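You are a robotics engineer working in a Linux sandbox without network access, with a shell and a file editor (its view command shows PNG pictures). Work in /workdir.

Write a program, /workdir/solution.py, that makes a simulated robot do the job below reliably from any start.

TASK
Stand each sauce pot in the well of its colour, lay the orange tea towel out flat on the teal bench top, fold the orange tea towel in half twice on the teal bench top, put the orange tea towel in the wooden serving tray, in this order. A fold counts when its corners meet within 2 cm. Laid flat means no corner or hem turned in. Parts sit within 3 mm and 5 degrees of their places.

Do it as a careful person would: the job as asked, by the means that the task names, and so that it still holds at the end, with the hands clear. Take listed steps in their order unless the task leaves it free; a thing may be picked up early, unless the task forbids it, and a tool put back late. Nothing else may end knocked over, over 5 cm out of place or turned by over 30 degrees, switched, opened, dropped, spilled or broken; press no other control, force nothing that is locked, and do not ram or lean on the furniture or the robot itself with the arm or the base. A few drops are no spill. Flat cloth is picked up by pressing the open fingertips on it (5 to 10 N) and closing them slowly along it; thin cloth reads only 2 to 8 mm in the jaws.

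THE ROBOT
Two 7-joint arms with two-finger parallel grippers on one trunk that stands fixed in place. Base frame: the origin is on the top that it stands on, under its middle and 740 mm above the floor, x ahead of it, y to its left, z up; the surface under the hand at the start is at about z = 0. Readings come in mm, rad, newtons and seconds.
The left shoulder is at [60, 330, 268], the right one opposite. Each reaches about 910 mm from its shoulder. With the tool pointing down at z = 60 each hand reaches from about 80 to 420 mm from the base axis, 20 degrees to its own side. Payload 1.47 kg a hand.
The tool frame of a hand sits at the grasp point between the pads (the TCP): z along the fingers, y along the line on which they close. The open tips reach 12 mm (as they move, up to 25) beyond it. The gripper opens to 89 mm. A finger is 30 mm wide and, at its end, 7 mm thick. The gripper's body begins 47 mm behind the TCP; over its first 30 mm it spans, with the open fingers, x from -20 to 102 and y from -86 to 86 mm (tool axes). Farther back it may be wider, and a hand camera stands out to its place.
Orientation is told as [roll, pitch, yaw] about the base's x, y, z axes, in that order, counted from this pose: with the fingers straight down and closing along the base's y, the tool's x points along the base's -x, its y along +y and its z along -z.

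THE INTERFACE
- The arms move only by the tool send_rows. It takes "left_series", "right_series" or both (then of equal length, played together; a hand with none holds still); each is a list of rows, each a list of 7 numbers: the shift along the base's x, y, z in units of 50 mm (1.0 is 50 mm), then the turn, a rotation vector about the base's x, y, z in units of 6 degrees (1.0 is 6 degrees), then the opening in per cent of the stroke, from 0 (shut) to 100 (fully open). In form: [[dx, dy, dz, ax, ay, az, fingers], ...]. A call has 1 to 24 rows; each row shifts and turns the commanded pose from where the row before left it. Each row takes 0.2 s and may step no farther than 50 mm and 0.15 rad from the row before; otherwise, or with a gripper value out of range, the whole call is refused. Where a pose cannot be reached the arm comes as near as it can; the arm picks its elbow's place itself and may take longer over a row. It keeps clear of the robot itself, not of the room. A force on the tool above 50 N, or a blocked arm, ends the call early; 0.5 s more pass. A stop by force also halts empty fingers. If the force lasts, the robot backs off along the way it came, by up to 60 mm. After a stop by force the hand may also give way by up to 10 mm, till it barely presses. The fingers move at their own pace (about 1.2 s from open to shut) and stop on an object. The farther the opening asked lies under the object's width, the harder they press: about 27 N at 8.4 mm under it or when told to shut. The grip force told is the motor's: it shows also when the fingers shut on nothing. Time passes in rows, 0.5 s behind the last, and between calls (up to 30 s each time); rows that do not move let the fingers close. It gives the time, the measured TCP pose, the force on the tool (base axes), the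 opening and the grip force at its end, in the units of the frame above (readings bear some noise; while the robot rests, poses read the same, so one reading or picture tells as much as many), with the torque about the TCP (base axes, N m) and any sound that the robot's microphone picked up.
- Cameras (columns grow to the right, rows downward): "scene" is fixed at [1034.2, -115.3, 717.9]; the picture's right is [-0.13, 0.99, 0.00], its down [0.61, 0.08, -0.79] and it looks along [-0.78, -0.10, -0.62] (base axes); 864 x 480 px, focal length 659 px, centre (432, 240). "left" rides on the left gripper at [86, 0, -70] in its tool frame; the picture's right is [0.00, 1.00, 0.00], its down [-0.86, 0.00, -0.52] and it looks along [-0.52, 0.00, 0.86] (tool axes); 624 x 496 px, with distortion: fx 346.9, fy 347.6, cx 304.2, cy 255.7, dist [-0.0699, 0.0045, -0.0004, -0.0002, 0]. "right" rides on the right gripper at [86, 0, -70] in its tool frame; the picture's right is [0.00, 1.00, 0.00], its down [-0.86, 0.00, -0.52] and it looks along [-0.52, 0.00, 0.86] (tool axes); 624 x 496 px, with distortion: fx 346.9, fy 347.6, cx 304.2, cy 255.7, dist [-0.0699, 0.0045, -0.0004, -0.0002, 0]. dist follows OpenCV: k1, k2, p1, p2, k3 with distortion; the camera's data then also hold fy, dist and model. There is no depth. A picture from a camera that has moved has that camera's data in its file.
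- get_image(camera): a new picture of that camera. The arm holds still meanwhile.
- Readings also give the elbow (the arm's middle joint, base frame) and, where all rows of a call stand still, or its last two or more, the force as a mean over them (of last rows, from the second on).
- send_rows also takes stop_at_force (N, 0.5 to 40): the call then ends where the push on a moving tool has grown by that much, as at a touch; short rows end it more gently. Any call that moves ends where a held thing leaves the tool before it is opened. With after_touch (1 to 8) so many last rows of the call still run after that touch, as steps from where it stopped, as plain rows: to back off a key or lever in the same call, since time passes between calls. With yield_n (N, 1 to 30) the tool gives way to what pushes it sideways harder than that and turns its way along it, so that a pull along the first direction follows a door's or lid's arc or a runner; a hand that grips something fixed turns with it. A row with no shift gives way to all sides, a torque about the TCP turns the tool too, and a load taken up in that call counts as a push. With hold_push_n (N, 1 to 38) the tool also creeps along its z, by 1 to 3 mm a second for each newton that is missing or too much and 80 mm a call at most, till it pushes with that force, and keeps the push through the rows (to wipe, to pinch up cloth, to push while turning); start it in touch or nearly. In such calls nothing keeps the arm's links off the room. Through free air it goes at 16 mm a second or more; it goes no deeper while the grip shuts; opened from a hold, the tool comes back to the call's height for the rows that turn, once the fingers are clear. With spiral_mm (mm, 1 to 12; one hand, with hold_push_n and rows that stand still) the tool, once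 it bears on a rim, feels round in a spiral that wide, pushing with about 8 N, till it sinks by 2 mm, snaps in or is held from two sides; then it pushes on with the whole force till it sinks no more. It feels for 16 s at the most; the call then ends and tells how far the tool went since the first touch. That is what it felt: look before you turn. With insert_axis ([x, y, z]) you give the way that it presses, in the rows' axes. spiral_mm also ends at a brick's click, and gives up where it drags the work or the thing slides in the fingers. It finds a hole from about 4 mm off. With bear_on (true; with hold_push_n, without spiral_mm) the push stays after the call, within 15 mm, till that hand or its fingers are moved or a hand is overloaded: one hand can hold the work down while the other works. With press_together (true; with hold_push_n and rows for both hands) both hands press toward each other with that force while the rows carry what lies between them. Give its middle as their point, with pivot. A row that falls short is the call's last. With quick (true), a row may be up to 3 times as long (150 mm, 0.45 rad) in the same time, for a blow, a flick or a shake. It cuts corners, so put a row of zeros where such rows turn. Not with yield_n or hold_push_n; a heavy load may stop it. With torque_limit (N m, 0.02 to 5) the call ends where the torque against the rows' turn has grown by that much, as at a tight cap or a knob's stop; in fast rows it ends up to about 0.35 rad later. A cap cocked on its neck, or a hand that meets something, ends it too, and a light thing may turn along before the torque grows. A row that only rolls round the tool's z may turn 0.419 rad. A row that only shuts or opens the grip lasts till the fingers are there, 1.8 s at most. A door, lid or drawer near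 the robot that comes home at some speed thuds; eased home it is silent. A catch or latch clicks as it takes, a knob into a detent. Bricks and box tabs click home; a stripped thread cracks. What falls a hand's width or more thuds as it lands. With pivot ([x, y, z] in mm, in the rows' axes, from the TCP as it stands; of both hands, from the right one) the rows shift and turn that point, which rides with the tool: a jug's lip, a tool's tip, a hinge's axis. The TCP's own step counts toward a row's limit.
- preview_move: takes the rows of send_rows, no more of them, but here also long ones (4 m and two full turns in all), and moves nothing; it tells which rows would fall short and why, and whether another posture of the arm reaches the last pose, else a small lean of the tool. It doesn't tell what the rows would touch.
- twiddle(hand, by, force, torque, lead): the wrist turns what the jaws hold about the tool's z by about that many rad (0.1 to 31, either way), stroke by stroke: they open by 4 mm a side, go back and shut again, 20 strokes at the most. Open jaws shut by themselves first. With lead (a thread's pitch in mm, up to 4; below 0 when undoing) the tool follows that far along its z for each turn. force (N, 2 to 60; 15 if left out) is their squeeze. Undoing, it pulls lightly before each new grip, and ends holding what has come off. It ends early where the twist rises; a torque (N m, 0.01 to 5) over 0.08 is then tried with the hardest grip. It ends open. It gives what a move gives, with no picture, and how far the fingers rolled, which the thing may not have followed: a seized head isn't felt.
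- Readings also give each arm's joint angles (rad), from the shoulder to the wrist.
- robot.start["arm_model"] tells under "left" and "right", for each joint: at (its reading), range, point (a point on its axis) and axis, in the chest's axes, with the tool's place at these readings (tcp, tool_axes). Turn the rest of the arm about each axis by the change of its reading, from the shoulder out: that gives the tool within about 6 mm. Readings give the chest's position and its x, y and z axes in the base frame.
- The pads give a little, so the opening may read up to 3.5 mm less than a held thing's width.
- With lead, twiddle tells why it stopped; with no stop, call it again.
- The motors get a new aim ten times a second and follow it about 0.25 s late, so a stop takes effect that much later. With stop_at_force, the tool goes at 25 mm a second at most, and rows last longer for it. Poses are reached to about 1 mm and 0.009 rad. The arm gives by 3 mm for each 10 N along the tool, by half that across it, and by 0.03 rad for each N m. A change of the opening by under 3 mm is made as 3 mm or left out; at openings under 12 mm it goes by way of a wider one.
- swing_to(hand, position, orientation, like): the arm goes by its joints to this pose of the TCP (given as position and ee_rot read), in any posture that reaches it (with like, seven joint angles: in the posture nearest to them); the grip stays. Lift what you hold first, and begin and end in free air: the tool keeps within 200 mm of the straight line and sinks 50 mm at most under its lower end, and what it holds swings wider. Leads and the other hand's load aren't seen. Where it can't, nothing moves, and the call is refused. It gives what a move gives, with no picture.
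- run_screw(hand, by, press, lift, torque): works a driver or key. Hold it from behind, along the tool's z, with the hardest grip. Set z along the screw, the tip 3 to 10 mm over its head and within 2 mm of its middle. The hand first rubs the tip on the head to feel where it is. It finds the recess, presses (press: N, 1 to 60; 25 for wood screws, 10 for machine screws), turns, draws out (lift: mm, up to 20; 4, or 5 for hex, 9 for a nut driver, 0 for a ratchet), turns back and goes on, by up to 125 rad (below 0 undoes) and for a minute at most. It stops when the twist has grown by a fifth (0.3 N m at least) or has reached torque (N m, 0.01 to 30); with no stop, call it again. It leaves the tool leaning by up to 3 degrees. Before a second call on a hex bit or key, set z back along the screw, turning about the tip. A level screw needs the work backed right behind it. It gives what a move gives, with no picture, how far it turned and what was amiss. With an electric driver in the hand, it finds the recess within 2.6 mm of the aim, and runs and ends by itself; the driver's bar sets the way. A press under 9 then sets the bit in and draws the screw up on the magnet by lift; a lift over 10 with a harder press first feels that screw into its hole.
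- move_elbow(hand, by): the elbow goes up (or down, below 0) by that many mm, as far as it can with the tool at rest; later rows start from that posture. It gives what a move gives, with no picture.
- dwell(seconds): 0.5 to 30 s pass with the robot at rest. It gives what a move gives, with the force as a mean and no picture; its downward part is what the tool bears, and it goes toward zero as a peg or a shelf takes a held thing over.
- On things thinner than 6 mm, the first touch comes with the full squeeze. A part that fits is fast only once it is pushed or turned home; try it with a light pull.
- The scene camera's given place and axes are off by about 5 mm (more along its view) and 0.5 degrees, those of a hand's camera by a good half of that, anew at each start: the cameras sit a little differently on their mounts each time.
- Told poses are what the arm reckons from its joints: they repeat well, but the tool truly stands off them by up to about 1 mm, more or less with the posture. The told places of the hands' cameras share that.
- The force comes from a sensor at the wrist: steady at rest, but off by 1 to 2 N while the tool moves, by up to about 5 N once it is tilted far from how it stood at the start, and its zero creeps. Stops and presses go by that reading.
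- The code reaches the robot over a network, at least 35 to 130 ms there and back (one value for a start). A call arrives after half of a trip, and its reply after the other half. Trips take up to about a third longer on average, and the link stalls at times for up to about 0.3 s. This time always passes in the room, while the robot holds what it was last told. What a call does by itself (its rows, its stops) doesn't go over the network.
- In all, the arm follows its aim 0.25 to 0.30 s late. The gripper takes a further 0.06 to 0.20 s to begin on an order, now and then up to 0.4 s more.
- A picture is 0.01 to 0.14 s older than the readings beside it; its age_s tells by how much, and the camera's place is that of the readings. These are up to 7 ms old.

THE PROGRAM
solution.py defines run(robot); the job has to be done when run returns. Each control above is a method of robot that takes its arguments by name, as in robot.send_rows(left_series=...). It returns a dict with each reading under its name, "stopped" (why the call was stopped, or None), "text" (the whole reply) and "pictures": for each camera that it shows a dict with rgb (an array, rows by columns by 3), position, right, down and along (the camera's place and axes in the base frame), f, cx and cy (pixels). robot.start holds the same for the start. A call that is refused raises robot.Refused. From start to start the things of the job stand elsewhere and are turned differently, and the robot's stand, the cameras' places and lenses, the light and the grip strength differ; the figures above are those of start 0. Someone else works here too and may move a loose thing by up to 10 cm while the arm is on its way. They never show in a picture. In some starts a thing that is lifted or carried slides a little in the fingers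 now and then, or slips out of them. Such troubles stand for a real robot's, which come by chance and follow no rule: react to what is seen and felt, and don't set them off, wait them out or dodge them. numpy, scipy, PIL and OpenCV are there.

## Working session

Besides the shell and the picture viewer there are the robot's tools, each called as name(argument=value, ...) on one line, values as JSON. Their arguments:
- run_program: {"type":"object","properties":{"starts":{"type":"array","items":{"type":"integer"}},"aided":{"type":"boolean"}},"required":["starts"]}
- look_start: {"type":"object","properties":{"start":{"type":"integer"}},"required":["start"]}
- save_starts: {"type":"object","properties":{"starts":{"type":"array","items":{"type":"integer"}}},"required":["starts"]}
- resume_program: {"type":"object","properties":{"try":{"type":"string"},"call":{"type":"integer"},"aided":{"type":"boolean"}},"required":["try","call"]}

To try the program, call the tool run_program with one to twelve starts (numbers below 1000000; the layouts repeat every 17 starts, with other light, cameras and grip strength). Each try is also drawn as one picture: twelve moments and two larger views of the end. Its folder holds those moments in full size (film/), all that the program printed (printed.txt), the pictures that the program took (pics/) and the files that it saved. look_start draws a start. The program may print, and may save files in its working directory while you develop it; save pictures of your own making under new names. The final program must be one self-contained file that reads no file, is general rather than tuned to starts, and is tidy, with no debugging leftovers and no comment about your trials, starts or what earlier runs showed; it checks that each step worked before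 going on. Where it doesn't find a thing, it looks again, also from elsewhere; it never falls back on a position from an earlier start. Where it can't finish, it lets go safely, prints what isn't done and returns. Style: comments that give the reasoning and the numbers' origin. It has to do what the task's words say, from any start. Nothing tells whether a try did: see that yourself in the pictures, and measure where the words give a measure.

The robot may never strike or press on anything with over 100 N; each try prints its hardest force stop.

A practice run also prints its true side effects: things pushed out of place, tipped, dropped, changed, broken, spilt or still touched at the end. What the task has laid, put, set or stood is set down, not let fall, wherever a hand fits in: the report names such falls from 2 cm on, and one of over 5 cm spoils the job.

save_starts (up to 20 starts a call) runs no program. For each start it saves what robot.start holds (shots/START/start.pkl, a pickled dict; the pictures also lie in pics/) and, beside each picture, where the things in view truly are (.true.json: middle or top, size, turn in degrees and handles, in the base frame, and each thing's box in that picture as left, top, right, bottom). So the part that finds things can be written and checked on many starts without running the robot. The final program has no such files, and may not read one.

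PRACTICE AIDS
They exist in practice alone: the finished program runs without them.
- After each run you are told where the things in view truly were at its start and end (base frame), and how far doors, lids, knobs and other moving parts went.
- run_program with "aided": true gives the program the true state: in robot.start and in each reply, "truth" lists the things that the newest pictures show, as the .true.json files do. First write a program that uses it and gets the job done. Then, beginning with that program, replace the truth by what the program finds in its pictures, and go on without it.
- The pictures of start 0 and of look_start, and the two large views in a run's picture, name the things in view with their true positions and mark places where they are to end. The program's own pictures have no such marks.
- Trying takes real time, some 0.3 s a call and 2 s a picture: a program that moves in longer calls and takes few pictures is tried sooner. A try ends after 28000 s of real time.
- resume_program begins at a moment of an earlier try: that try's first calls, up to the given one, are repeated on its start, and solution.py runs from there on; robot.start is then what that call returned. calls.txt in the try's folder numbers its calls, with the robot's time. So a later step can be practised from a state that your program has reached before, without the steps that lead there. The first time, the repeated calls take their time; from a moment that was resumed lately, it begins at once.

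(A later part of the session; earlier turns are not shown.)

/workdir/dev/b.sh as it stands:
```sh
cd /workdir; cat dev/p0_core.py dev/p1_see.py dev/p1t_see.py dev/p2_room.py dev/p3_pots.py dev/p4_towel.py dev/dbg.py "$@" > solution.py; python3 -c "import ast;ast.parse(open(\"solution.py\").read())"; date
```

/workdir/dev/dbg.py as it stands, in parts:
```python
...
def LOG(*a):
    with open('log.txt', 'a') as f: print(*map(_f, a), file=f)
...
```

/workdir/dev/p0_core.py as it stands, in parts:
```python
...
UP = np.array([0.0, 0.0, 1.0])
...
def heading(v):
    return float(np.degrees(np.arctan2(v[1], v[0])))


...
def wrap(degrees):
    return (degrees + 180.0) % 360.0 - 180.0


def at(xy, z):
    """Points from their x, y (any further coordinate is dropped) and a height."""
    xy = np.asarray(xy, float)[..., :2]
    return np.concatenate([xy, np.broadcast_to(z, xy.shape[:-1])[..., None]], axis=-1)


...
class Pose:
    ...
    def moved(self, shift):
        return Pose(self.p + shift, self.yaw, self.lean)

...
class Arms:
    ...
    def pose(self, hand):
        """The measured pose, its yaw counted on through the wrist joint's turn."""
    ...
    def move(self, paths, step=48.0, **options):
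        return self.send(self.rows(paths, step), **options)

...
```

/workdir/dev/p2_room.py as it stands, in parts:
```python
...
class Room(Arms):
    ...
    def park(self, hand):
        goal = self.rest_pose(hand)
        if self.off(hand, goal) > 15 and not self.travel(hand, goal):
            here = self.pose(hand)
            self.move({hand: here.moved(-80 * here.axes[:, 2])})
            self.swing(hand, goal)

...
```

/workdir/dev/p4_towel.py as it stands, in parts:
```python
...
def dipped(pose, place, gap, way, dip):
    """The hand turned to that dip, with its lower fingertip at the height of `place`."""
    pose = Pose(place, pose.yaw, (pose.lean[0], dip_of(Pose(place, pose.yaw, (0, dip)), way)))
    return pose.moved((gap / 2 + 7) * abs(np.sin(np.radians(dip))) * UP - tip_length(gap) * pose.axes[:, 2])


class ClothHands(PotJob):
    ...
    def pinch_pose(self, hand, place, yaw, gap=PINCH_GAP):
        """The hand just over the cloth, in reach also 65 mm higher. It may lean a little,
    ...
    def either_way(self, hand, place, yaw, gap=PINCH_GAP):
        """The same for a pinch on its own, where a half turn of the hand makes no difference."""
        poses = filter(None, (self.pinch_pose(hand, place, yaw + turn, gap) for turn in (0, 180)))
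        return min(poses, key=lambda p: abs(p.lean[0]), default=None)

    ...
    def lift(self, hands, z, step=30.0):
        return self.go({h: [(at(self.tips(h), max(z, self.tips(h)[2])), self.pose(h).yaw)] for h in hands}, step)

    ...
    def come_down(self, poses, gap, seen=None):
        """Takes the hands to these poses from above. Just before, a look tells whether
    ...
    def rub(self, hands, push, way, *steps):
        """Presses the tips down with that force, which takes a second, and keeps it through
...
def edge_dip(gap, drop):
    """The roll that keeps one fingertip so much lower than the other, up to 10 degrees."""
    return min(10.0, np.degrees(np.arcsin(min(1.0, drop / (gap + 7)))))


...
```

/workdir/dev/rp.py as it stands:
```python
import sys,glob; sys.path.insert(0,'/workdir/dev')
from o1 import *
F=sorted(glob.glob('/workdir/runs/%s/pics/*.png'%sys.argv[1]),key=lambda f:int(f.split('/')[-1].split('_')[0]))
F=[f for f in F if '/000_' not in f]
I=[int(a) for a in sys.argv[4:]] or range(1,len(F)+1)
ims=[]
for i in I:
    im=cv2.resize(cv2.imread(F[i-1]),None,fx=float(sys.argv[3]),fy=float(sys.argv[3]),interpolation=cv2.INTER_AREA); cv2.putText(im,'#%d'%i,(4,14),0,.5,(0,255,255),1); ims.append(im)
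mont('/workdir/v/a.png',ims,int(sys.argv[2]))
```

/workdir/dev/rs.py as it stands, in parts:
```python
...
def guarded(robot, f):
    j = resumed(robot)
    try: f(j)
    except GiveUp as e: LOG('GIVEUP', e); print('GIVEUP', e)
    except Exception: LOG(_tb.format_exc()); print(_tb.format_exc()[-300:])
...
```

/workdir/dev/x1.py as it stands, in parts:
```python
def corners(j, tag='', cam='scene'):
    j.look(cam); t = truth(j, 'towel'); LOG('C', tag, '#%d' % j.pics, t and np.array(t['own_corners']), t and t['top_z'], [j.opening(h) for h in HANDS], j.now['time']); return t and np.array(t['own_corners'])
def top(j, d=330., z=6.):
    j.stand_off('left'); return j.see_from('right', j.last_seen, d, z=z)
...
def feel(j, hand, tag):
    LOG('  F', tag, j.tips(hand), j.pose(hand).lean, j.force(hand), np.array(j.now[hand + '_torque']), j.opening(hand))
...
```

View /workdir/v/a.png

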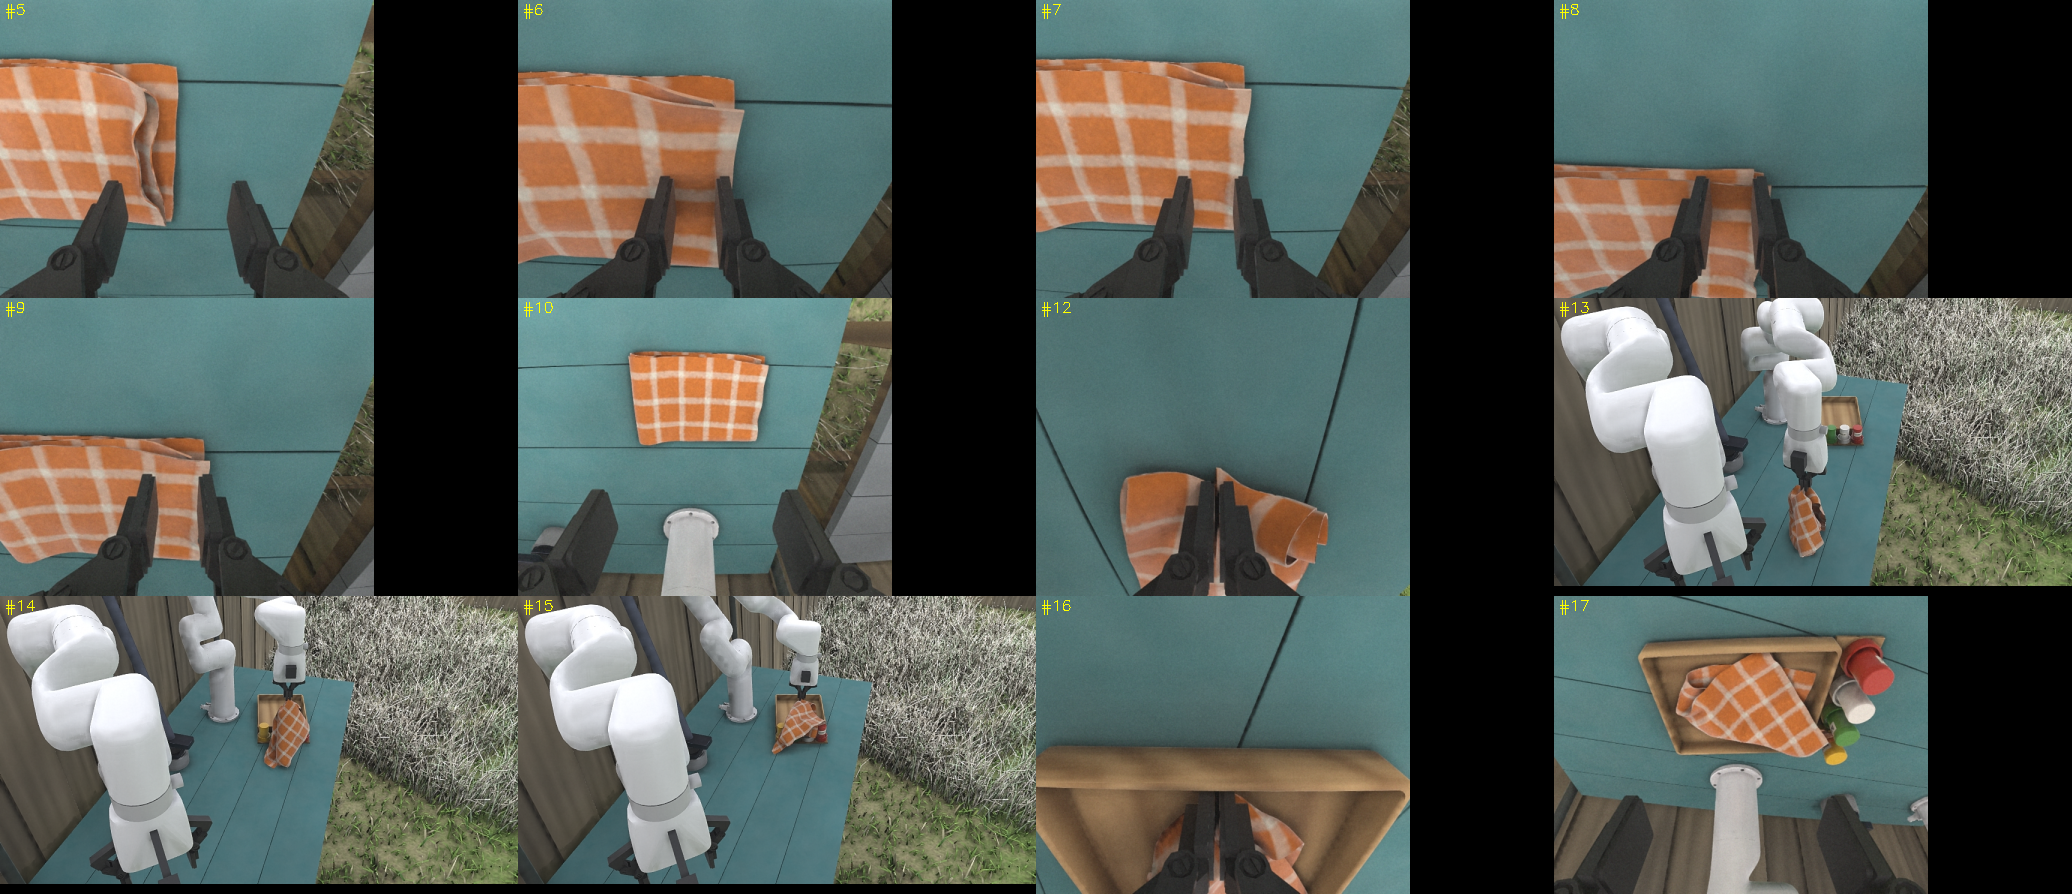

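```bash
cd /workdir; grep -E "^(survey|mount)" runs/033_start35/log.txt >> runs/049_start35/log.txt
cat >> dev/xm.py <<'F'
def cpinch(j, hand, edge, out, gap, drop, push=18., beside=5., n=8, pics=(), turn=0):
    yaw = 180 + wrap(2 * (heading(out) + 90)) / 2 + turn
    spot = edge - (gap / 2 - beside) * out
    LOG('CP', hand, edge, dict(gap=gap, drop=drop, push=push, beside=beside))
    dip = lambda g: np.sign(drop) * edge_dip(g, abs(drop))
    j.come_down({hand: dipped(j.pinch_pose(hand, spot, yaw, gap), at(spot, 16), gap, out, dip(gap))}, gap)
    feel(j, hand, 'air')
    gaps = np.linspace(gap, 0, n + 1)[1:]; done = 0
    for k in list(pics) + [n]:
        j.rub([hand], push, out, *[(-gap / 2 / n, g, dip(g), 2) for g in gaps[done:k]]); done = k
        feel(j, hand, 'step'); corners(j, 'g', hand)
    j.move({hand: j.pose(hand).moved(14 * UP)})
def hang(j, hand, z=200.):
    j.lift([hand], 70., 25.); corners(j, 'up', hand); j.lift([hand], z, 25.); corners(j, 'hang')
F
cat dev/xm.py > dev/x1.py; cat >> dev/x1.py <<'F'
def exp(j):
    j.park('right')
    cpinch(j, 'left', np.array([354., -243.]), np.array([0, 1.]), 56., -1., pics=(0, 3, 5)); hang(j, 'left')
def run(robot): guarded(robot, exp)
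F
python3 dev/rs.py dev/x1.py 049_start35:552
```

```text
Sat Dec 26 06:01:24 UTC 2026
049_start35 ['347', '552.5', 's', 'send_rows']
```

```bash
cd /workdir; sed -n 344,350p runs/049_start35/calls.txt
```

```text
344 549.6 s send_rows
345 550.9 s send_rows
346 551.0 s preview_move
347 552.5 s send_rows
348 552.6 s get_image
349 553.1 s preview_move
350 556.2 s send_rows
```

resume_program(try="049_start35", call=347, aided=true)

```text
start 35: the program ran to its end; ended at 582 s after 18 calls; force stops 0; side effects: orange towel is still touched; picture: runs/052_start35/film.png
truly, at the start (base frame, mm): wooden serving tray middle [299.0, 352.0, 16.0], turned -164.0 degrees; chilli sauce pot middle [142.0, -191.0, 30.0], turned -109.0 degrees; garlic sauce pot middle [49.0, 97.0, 30.0], turned -7.0 degrees; mint sauce pot middle [134.0, 53.0, 30.0], turned 180.0 degrees; mango sauce pot middle [367.0, 42.0, 30.0], turned 150.0 degrees; orange tea towel middle [406.0, -228.0, 25.0], its own corners [[474.0, -292.0, 16.0], [384.0, -271.0, 1.0], [428.0, -193.0, 27.0], [475.0, -288.0, 44.0]], 19% lying open; teal bench top top [200.0, 100.0, 0.0], turned 90.0 degrees; serving tray top [290.0, 381.0, 6.0], turned -164.0 degrees
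truly, at the end (base frame, mm): wooden serving tray middle [299.0, 351.0, 16.0], turned -164.0 degrees; chilli sauce pot middle [403.0, 251.0, 36.0], turned 38.0 degrees; garlic sauce pot middle [358.0, 238.0, 36.0], turned -22.0 degrees; mint sauce pot middle [311.0, 224.0, 36.0], turned -129.0 degrees; mango sauce pot middle [264.0, 211.0, 36.0], turned -161.0 degrees; orange tea towel middle [358.0, -295.0, 128.0], its own corners [[424.0, -320.0, 59.0], [411.0, -283.0, 21.0], [419.0, -300.0, 20.0], [422.0, -318.0, 57.0]], 6% lying open; serving tray top [290.0, 381.0, 6.0], turned -164.0 degrees
```

```bash
cd /workdir; grep -v balance runs/052_start35/log.txt | cut -c1-230; python3 dev/rp.py 052_start35 3 0.7
```

```text
area 1 [365,-248] 19.6 0.109
CP left [354,-243] {56 -1 18 5}
  F air [353,-267,16] [-0.11,-0.69] [-0.2,-0.1,-0.3] [0.01,-0.01,0.01] 55.6
  F step [354,-272,1] [-0.29,0.52] [-1.0,-3.1,10.3] [-0.13,0.05,-0.01] 57.5
C g #1 [[411,-441,19],[418,-437,1],[421,-443,3],[416,-430,22]] 25 (57.5 88.8) 566
  F step [356,-277,-1] [-0.11,-2.92] [-2.3,11.4,19.4] [0.52,0.25,-0.06] 38.3
C g #2 [[413,-429,19],[420,-426,1],[423,-432,3],[418,-419,22]] 32 (38.3 88.8) 570
  F step [357,-284,0] [0.11,-1.89] [-1.4,11.2,17.9] [0.42,0.09,0.03] 23.5
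C g #3 [[409,-431,19],[416,-428,1],[419,-434,3],[415,-421,21]] 35 (23.5 88.8) 573
  F step [358,-298,3] [-0.4,-6.9] [0.3,4.1,20.9] [0.07,0.03,-0.01] 7.3
C g #4 [[400,-449,19],[407,-447,1],[409,-453,3],[407,-440,21]] 36 (7.3 88.8) 576
   OFF 14 left [356,-299,29] [358,-301,42] 180 [-0.4,-6.9]
C up #5 [[409,-423,20],[411,-432,1],[414,-438,2],[414,-417,20]] 96 (4.9 88.8) 579
C hang #6 [[424,-320,59],[410,-283,20],[419,-300,20],[422,-318,57]] 231 (4.9 88.8) 582
```

View /workdir/v/a.png

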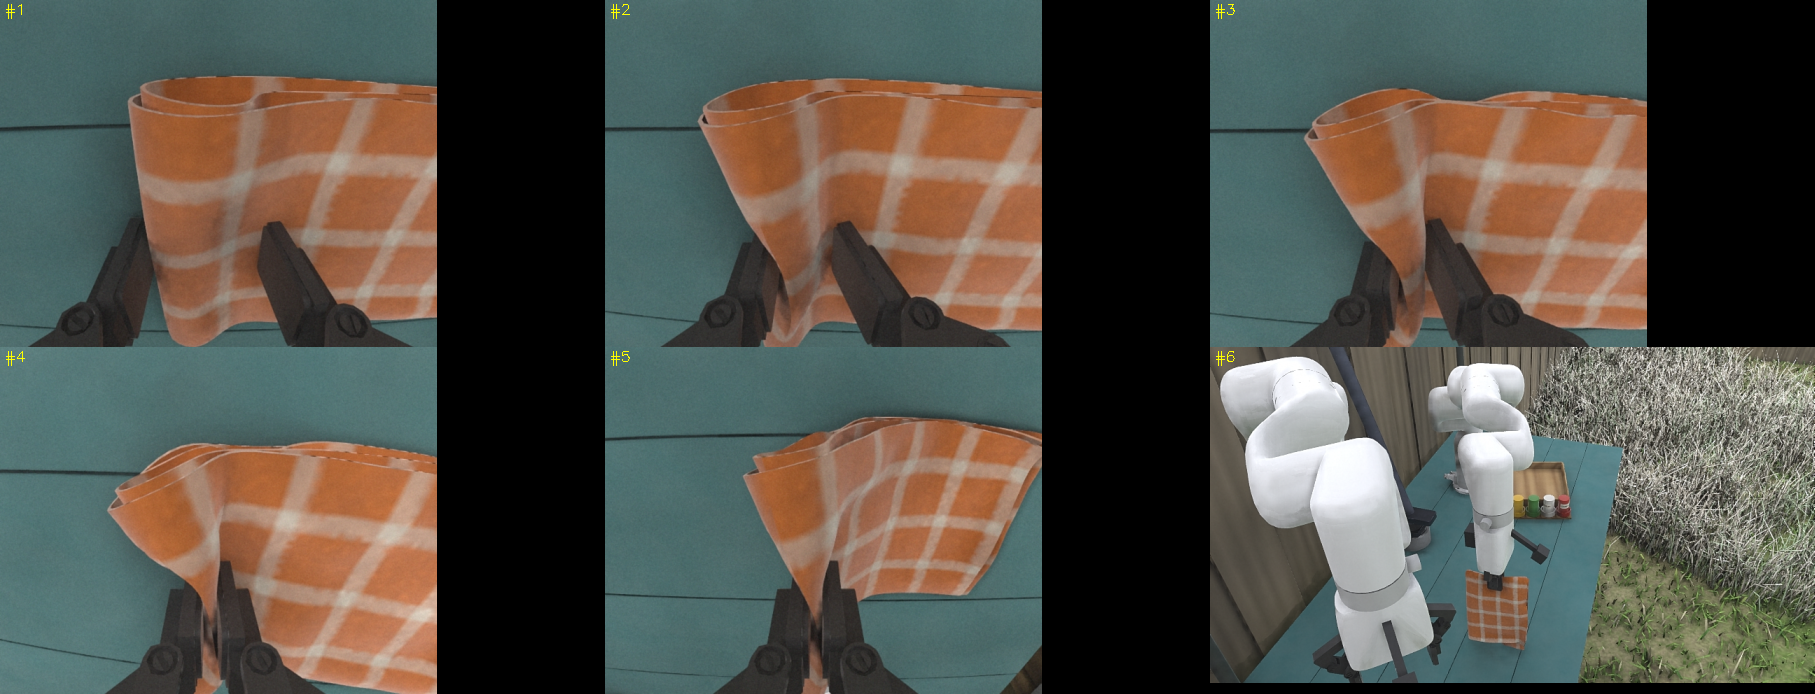

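```bash
cd /workdir; cat >> dev/xm.py <<'F'
def tdrag(j, hand, spot, way, run, push=4., gap=12., turn=90, dip=0.):
    LOG('TD', spot, way, run, push, gap, turn)
    pose = j.either_way(hand, np.array(spot, float), heading(way) + turn, gap)
    j.come_down({hand: pose.moved(4 * UP)}, gap)
    j.rub([hand], push, way, (run, gap, dip, int(run / 5) + 1)); j.lift([hand], 50.); corners(j, 'td', hand)
F
cat dev/xm.py > dev/x1.py; cat >> dev/x1.py <<'F'
def exp(j):
    Y = np.array([0, 1.])
    tdrag(j, 'right', (345, -360), -Y, 20.)
    tdrag(j, 'right', (345, -330), Y, 20.)
    tdrag(j, 'right', (305, -360), -Y, 20.)
    tdrag(j, 'right', (350, -330), Y, 20., gap=80., turn=0)
    tdrag(j, 'right', (350, -350), -Y, 20., push=2., gap=80., turn=0)
    top(j, 300., 8.)
def run(robot): guarded(robot, exp)
F
python3 dev/rs.py dev/x1.py 049_start35:552
```

```text
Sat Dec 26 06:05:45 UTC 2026
049_start35 ['347', '552.5', 's', 'send_rows']
```

resume_program(try="049_start35", call=347, aided=true)

```text
start 35: the program ran to its end; ended at 599 s after 33 calls; force stops 0; side effects: none; picture: runs/053_start35/film.png
truly, at the start (base frame, mm): wooden serving tray middle [299.0, 352.0, 16.0], turned -164.0 degrees; chilli sauce pot middle [142.0, -191.0, 30.0], turned -109.0 degrees; garlic sauce pot middle [49.0, 97.0, 30.0], turned -7.0 degrees; mint sauce pot middle [134.0, 53.0, 30.0], turned 180.0 degrees; mango sauce pot middle [367.0, 42.0, 30.0], turned 150.0 degrees; orange tea towel middle [406.0, -228.0, 25.0], its own corners [[474.0, -292.0, 16.0], [384.0, -271.0, 1.0], [428.0, -193.0, 27.0], [475.0, -288.0, 44.0]], 19% lying open; teal bench top top [200.0, 100.0, 0.0], turned 90.0 degrees; serving tray top [290.0, 381.0, 6.0], turned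 -164.0 degrees
truly, at the end (base frame, mm): wooden serving tray middle [299.0, 351.0, 16.0], turned -164.0 degrees; chilli sauce pot middle [403.0, 251.0, 36.0], turned 38.0 degrees; garlic sauce pot middle [358.0, 238.0, 36.0], turned -22.0 degrees; mint sauce pot middle [311.0, 224.0, 36.0], turned -129.0 degrees; mango sauce pot middle [264.0, 211.0, 36.0], turned -161.0 degrees; orange tea towel middle [360.0, -342.0, 5.0], its own corners [[420.0, -431.0, 19.0], [426.0, -430.0, 1.0], [429.0, -436.0, 3.0], [424.0, -423.0, 21.0]], 26% lying open; teal bench top top [200.0, 100.0, 0.0], turned 90.0 degrees; serving tray top [290.0, 381.0, 6.0], turned -164.0 degrees
```

```bash
cd /workdir; grep -v balance runs/053_start35/log.txt | cut -c1-230
```

```text
area 1 [365,-248] 19.6 0.109
TD (345 -360) [-0.0,-1.0] 20 4 12 90
C td #1 [[412,-458,19],[419,-454,1],[422,-460,3],[417,-447,22]] 24 (39.7 11.6) 563
TD (345 -330) [0.0,1.0] 20 4 12 90
C td #2 [[412,-439,19],[419,-438,1],[422,-443,3],[417,-430,22]] 24 (39.7 11.6) 569
TD (305 -360) [-0.0,-1.0] 20 4 12 90
C td #3 [[417,-451,19],[423,-449,1],[426,-455,3],[422,-442,21]] 24 (39.7 11.6) 576
TD (350 -330) [0.0,1.0] 20 4 80 0
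C td #4 [[420,-431,19],[426,-430,1],[429,-436,3],[424,-423,21]] 24 (39.7 79.9) 584
TD (350 -350) [-0.0,-1.0] 20 2 80 0
C td #5 [[420,-431,19],[426,-430,1],[429,-436,3],[424,-423,21]] 24 (39.7 79.9) 595
  pic #6 right t 599 (0.249 ([355,-342] 93.4 [202,149]) [197,137] [200,147] [2.3,6.9,1.4,3.1] 1) {24 [[420,-431,19],[426,-430,1],[429,-436,3],[424,-423,21]] 0.26}
```

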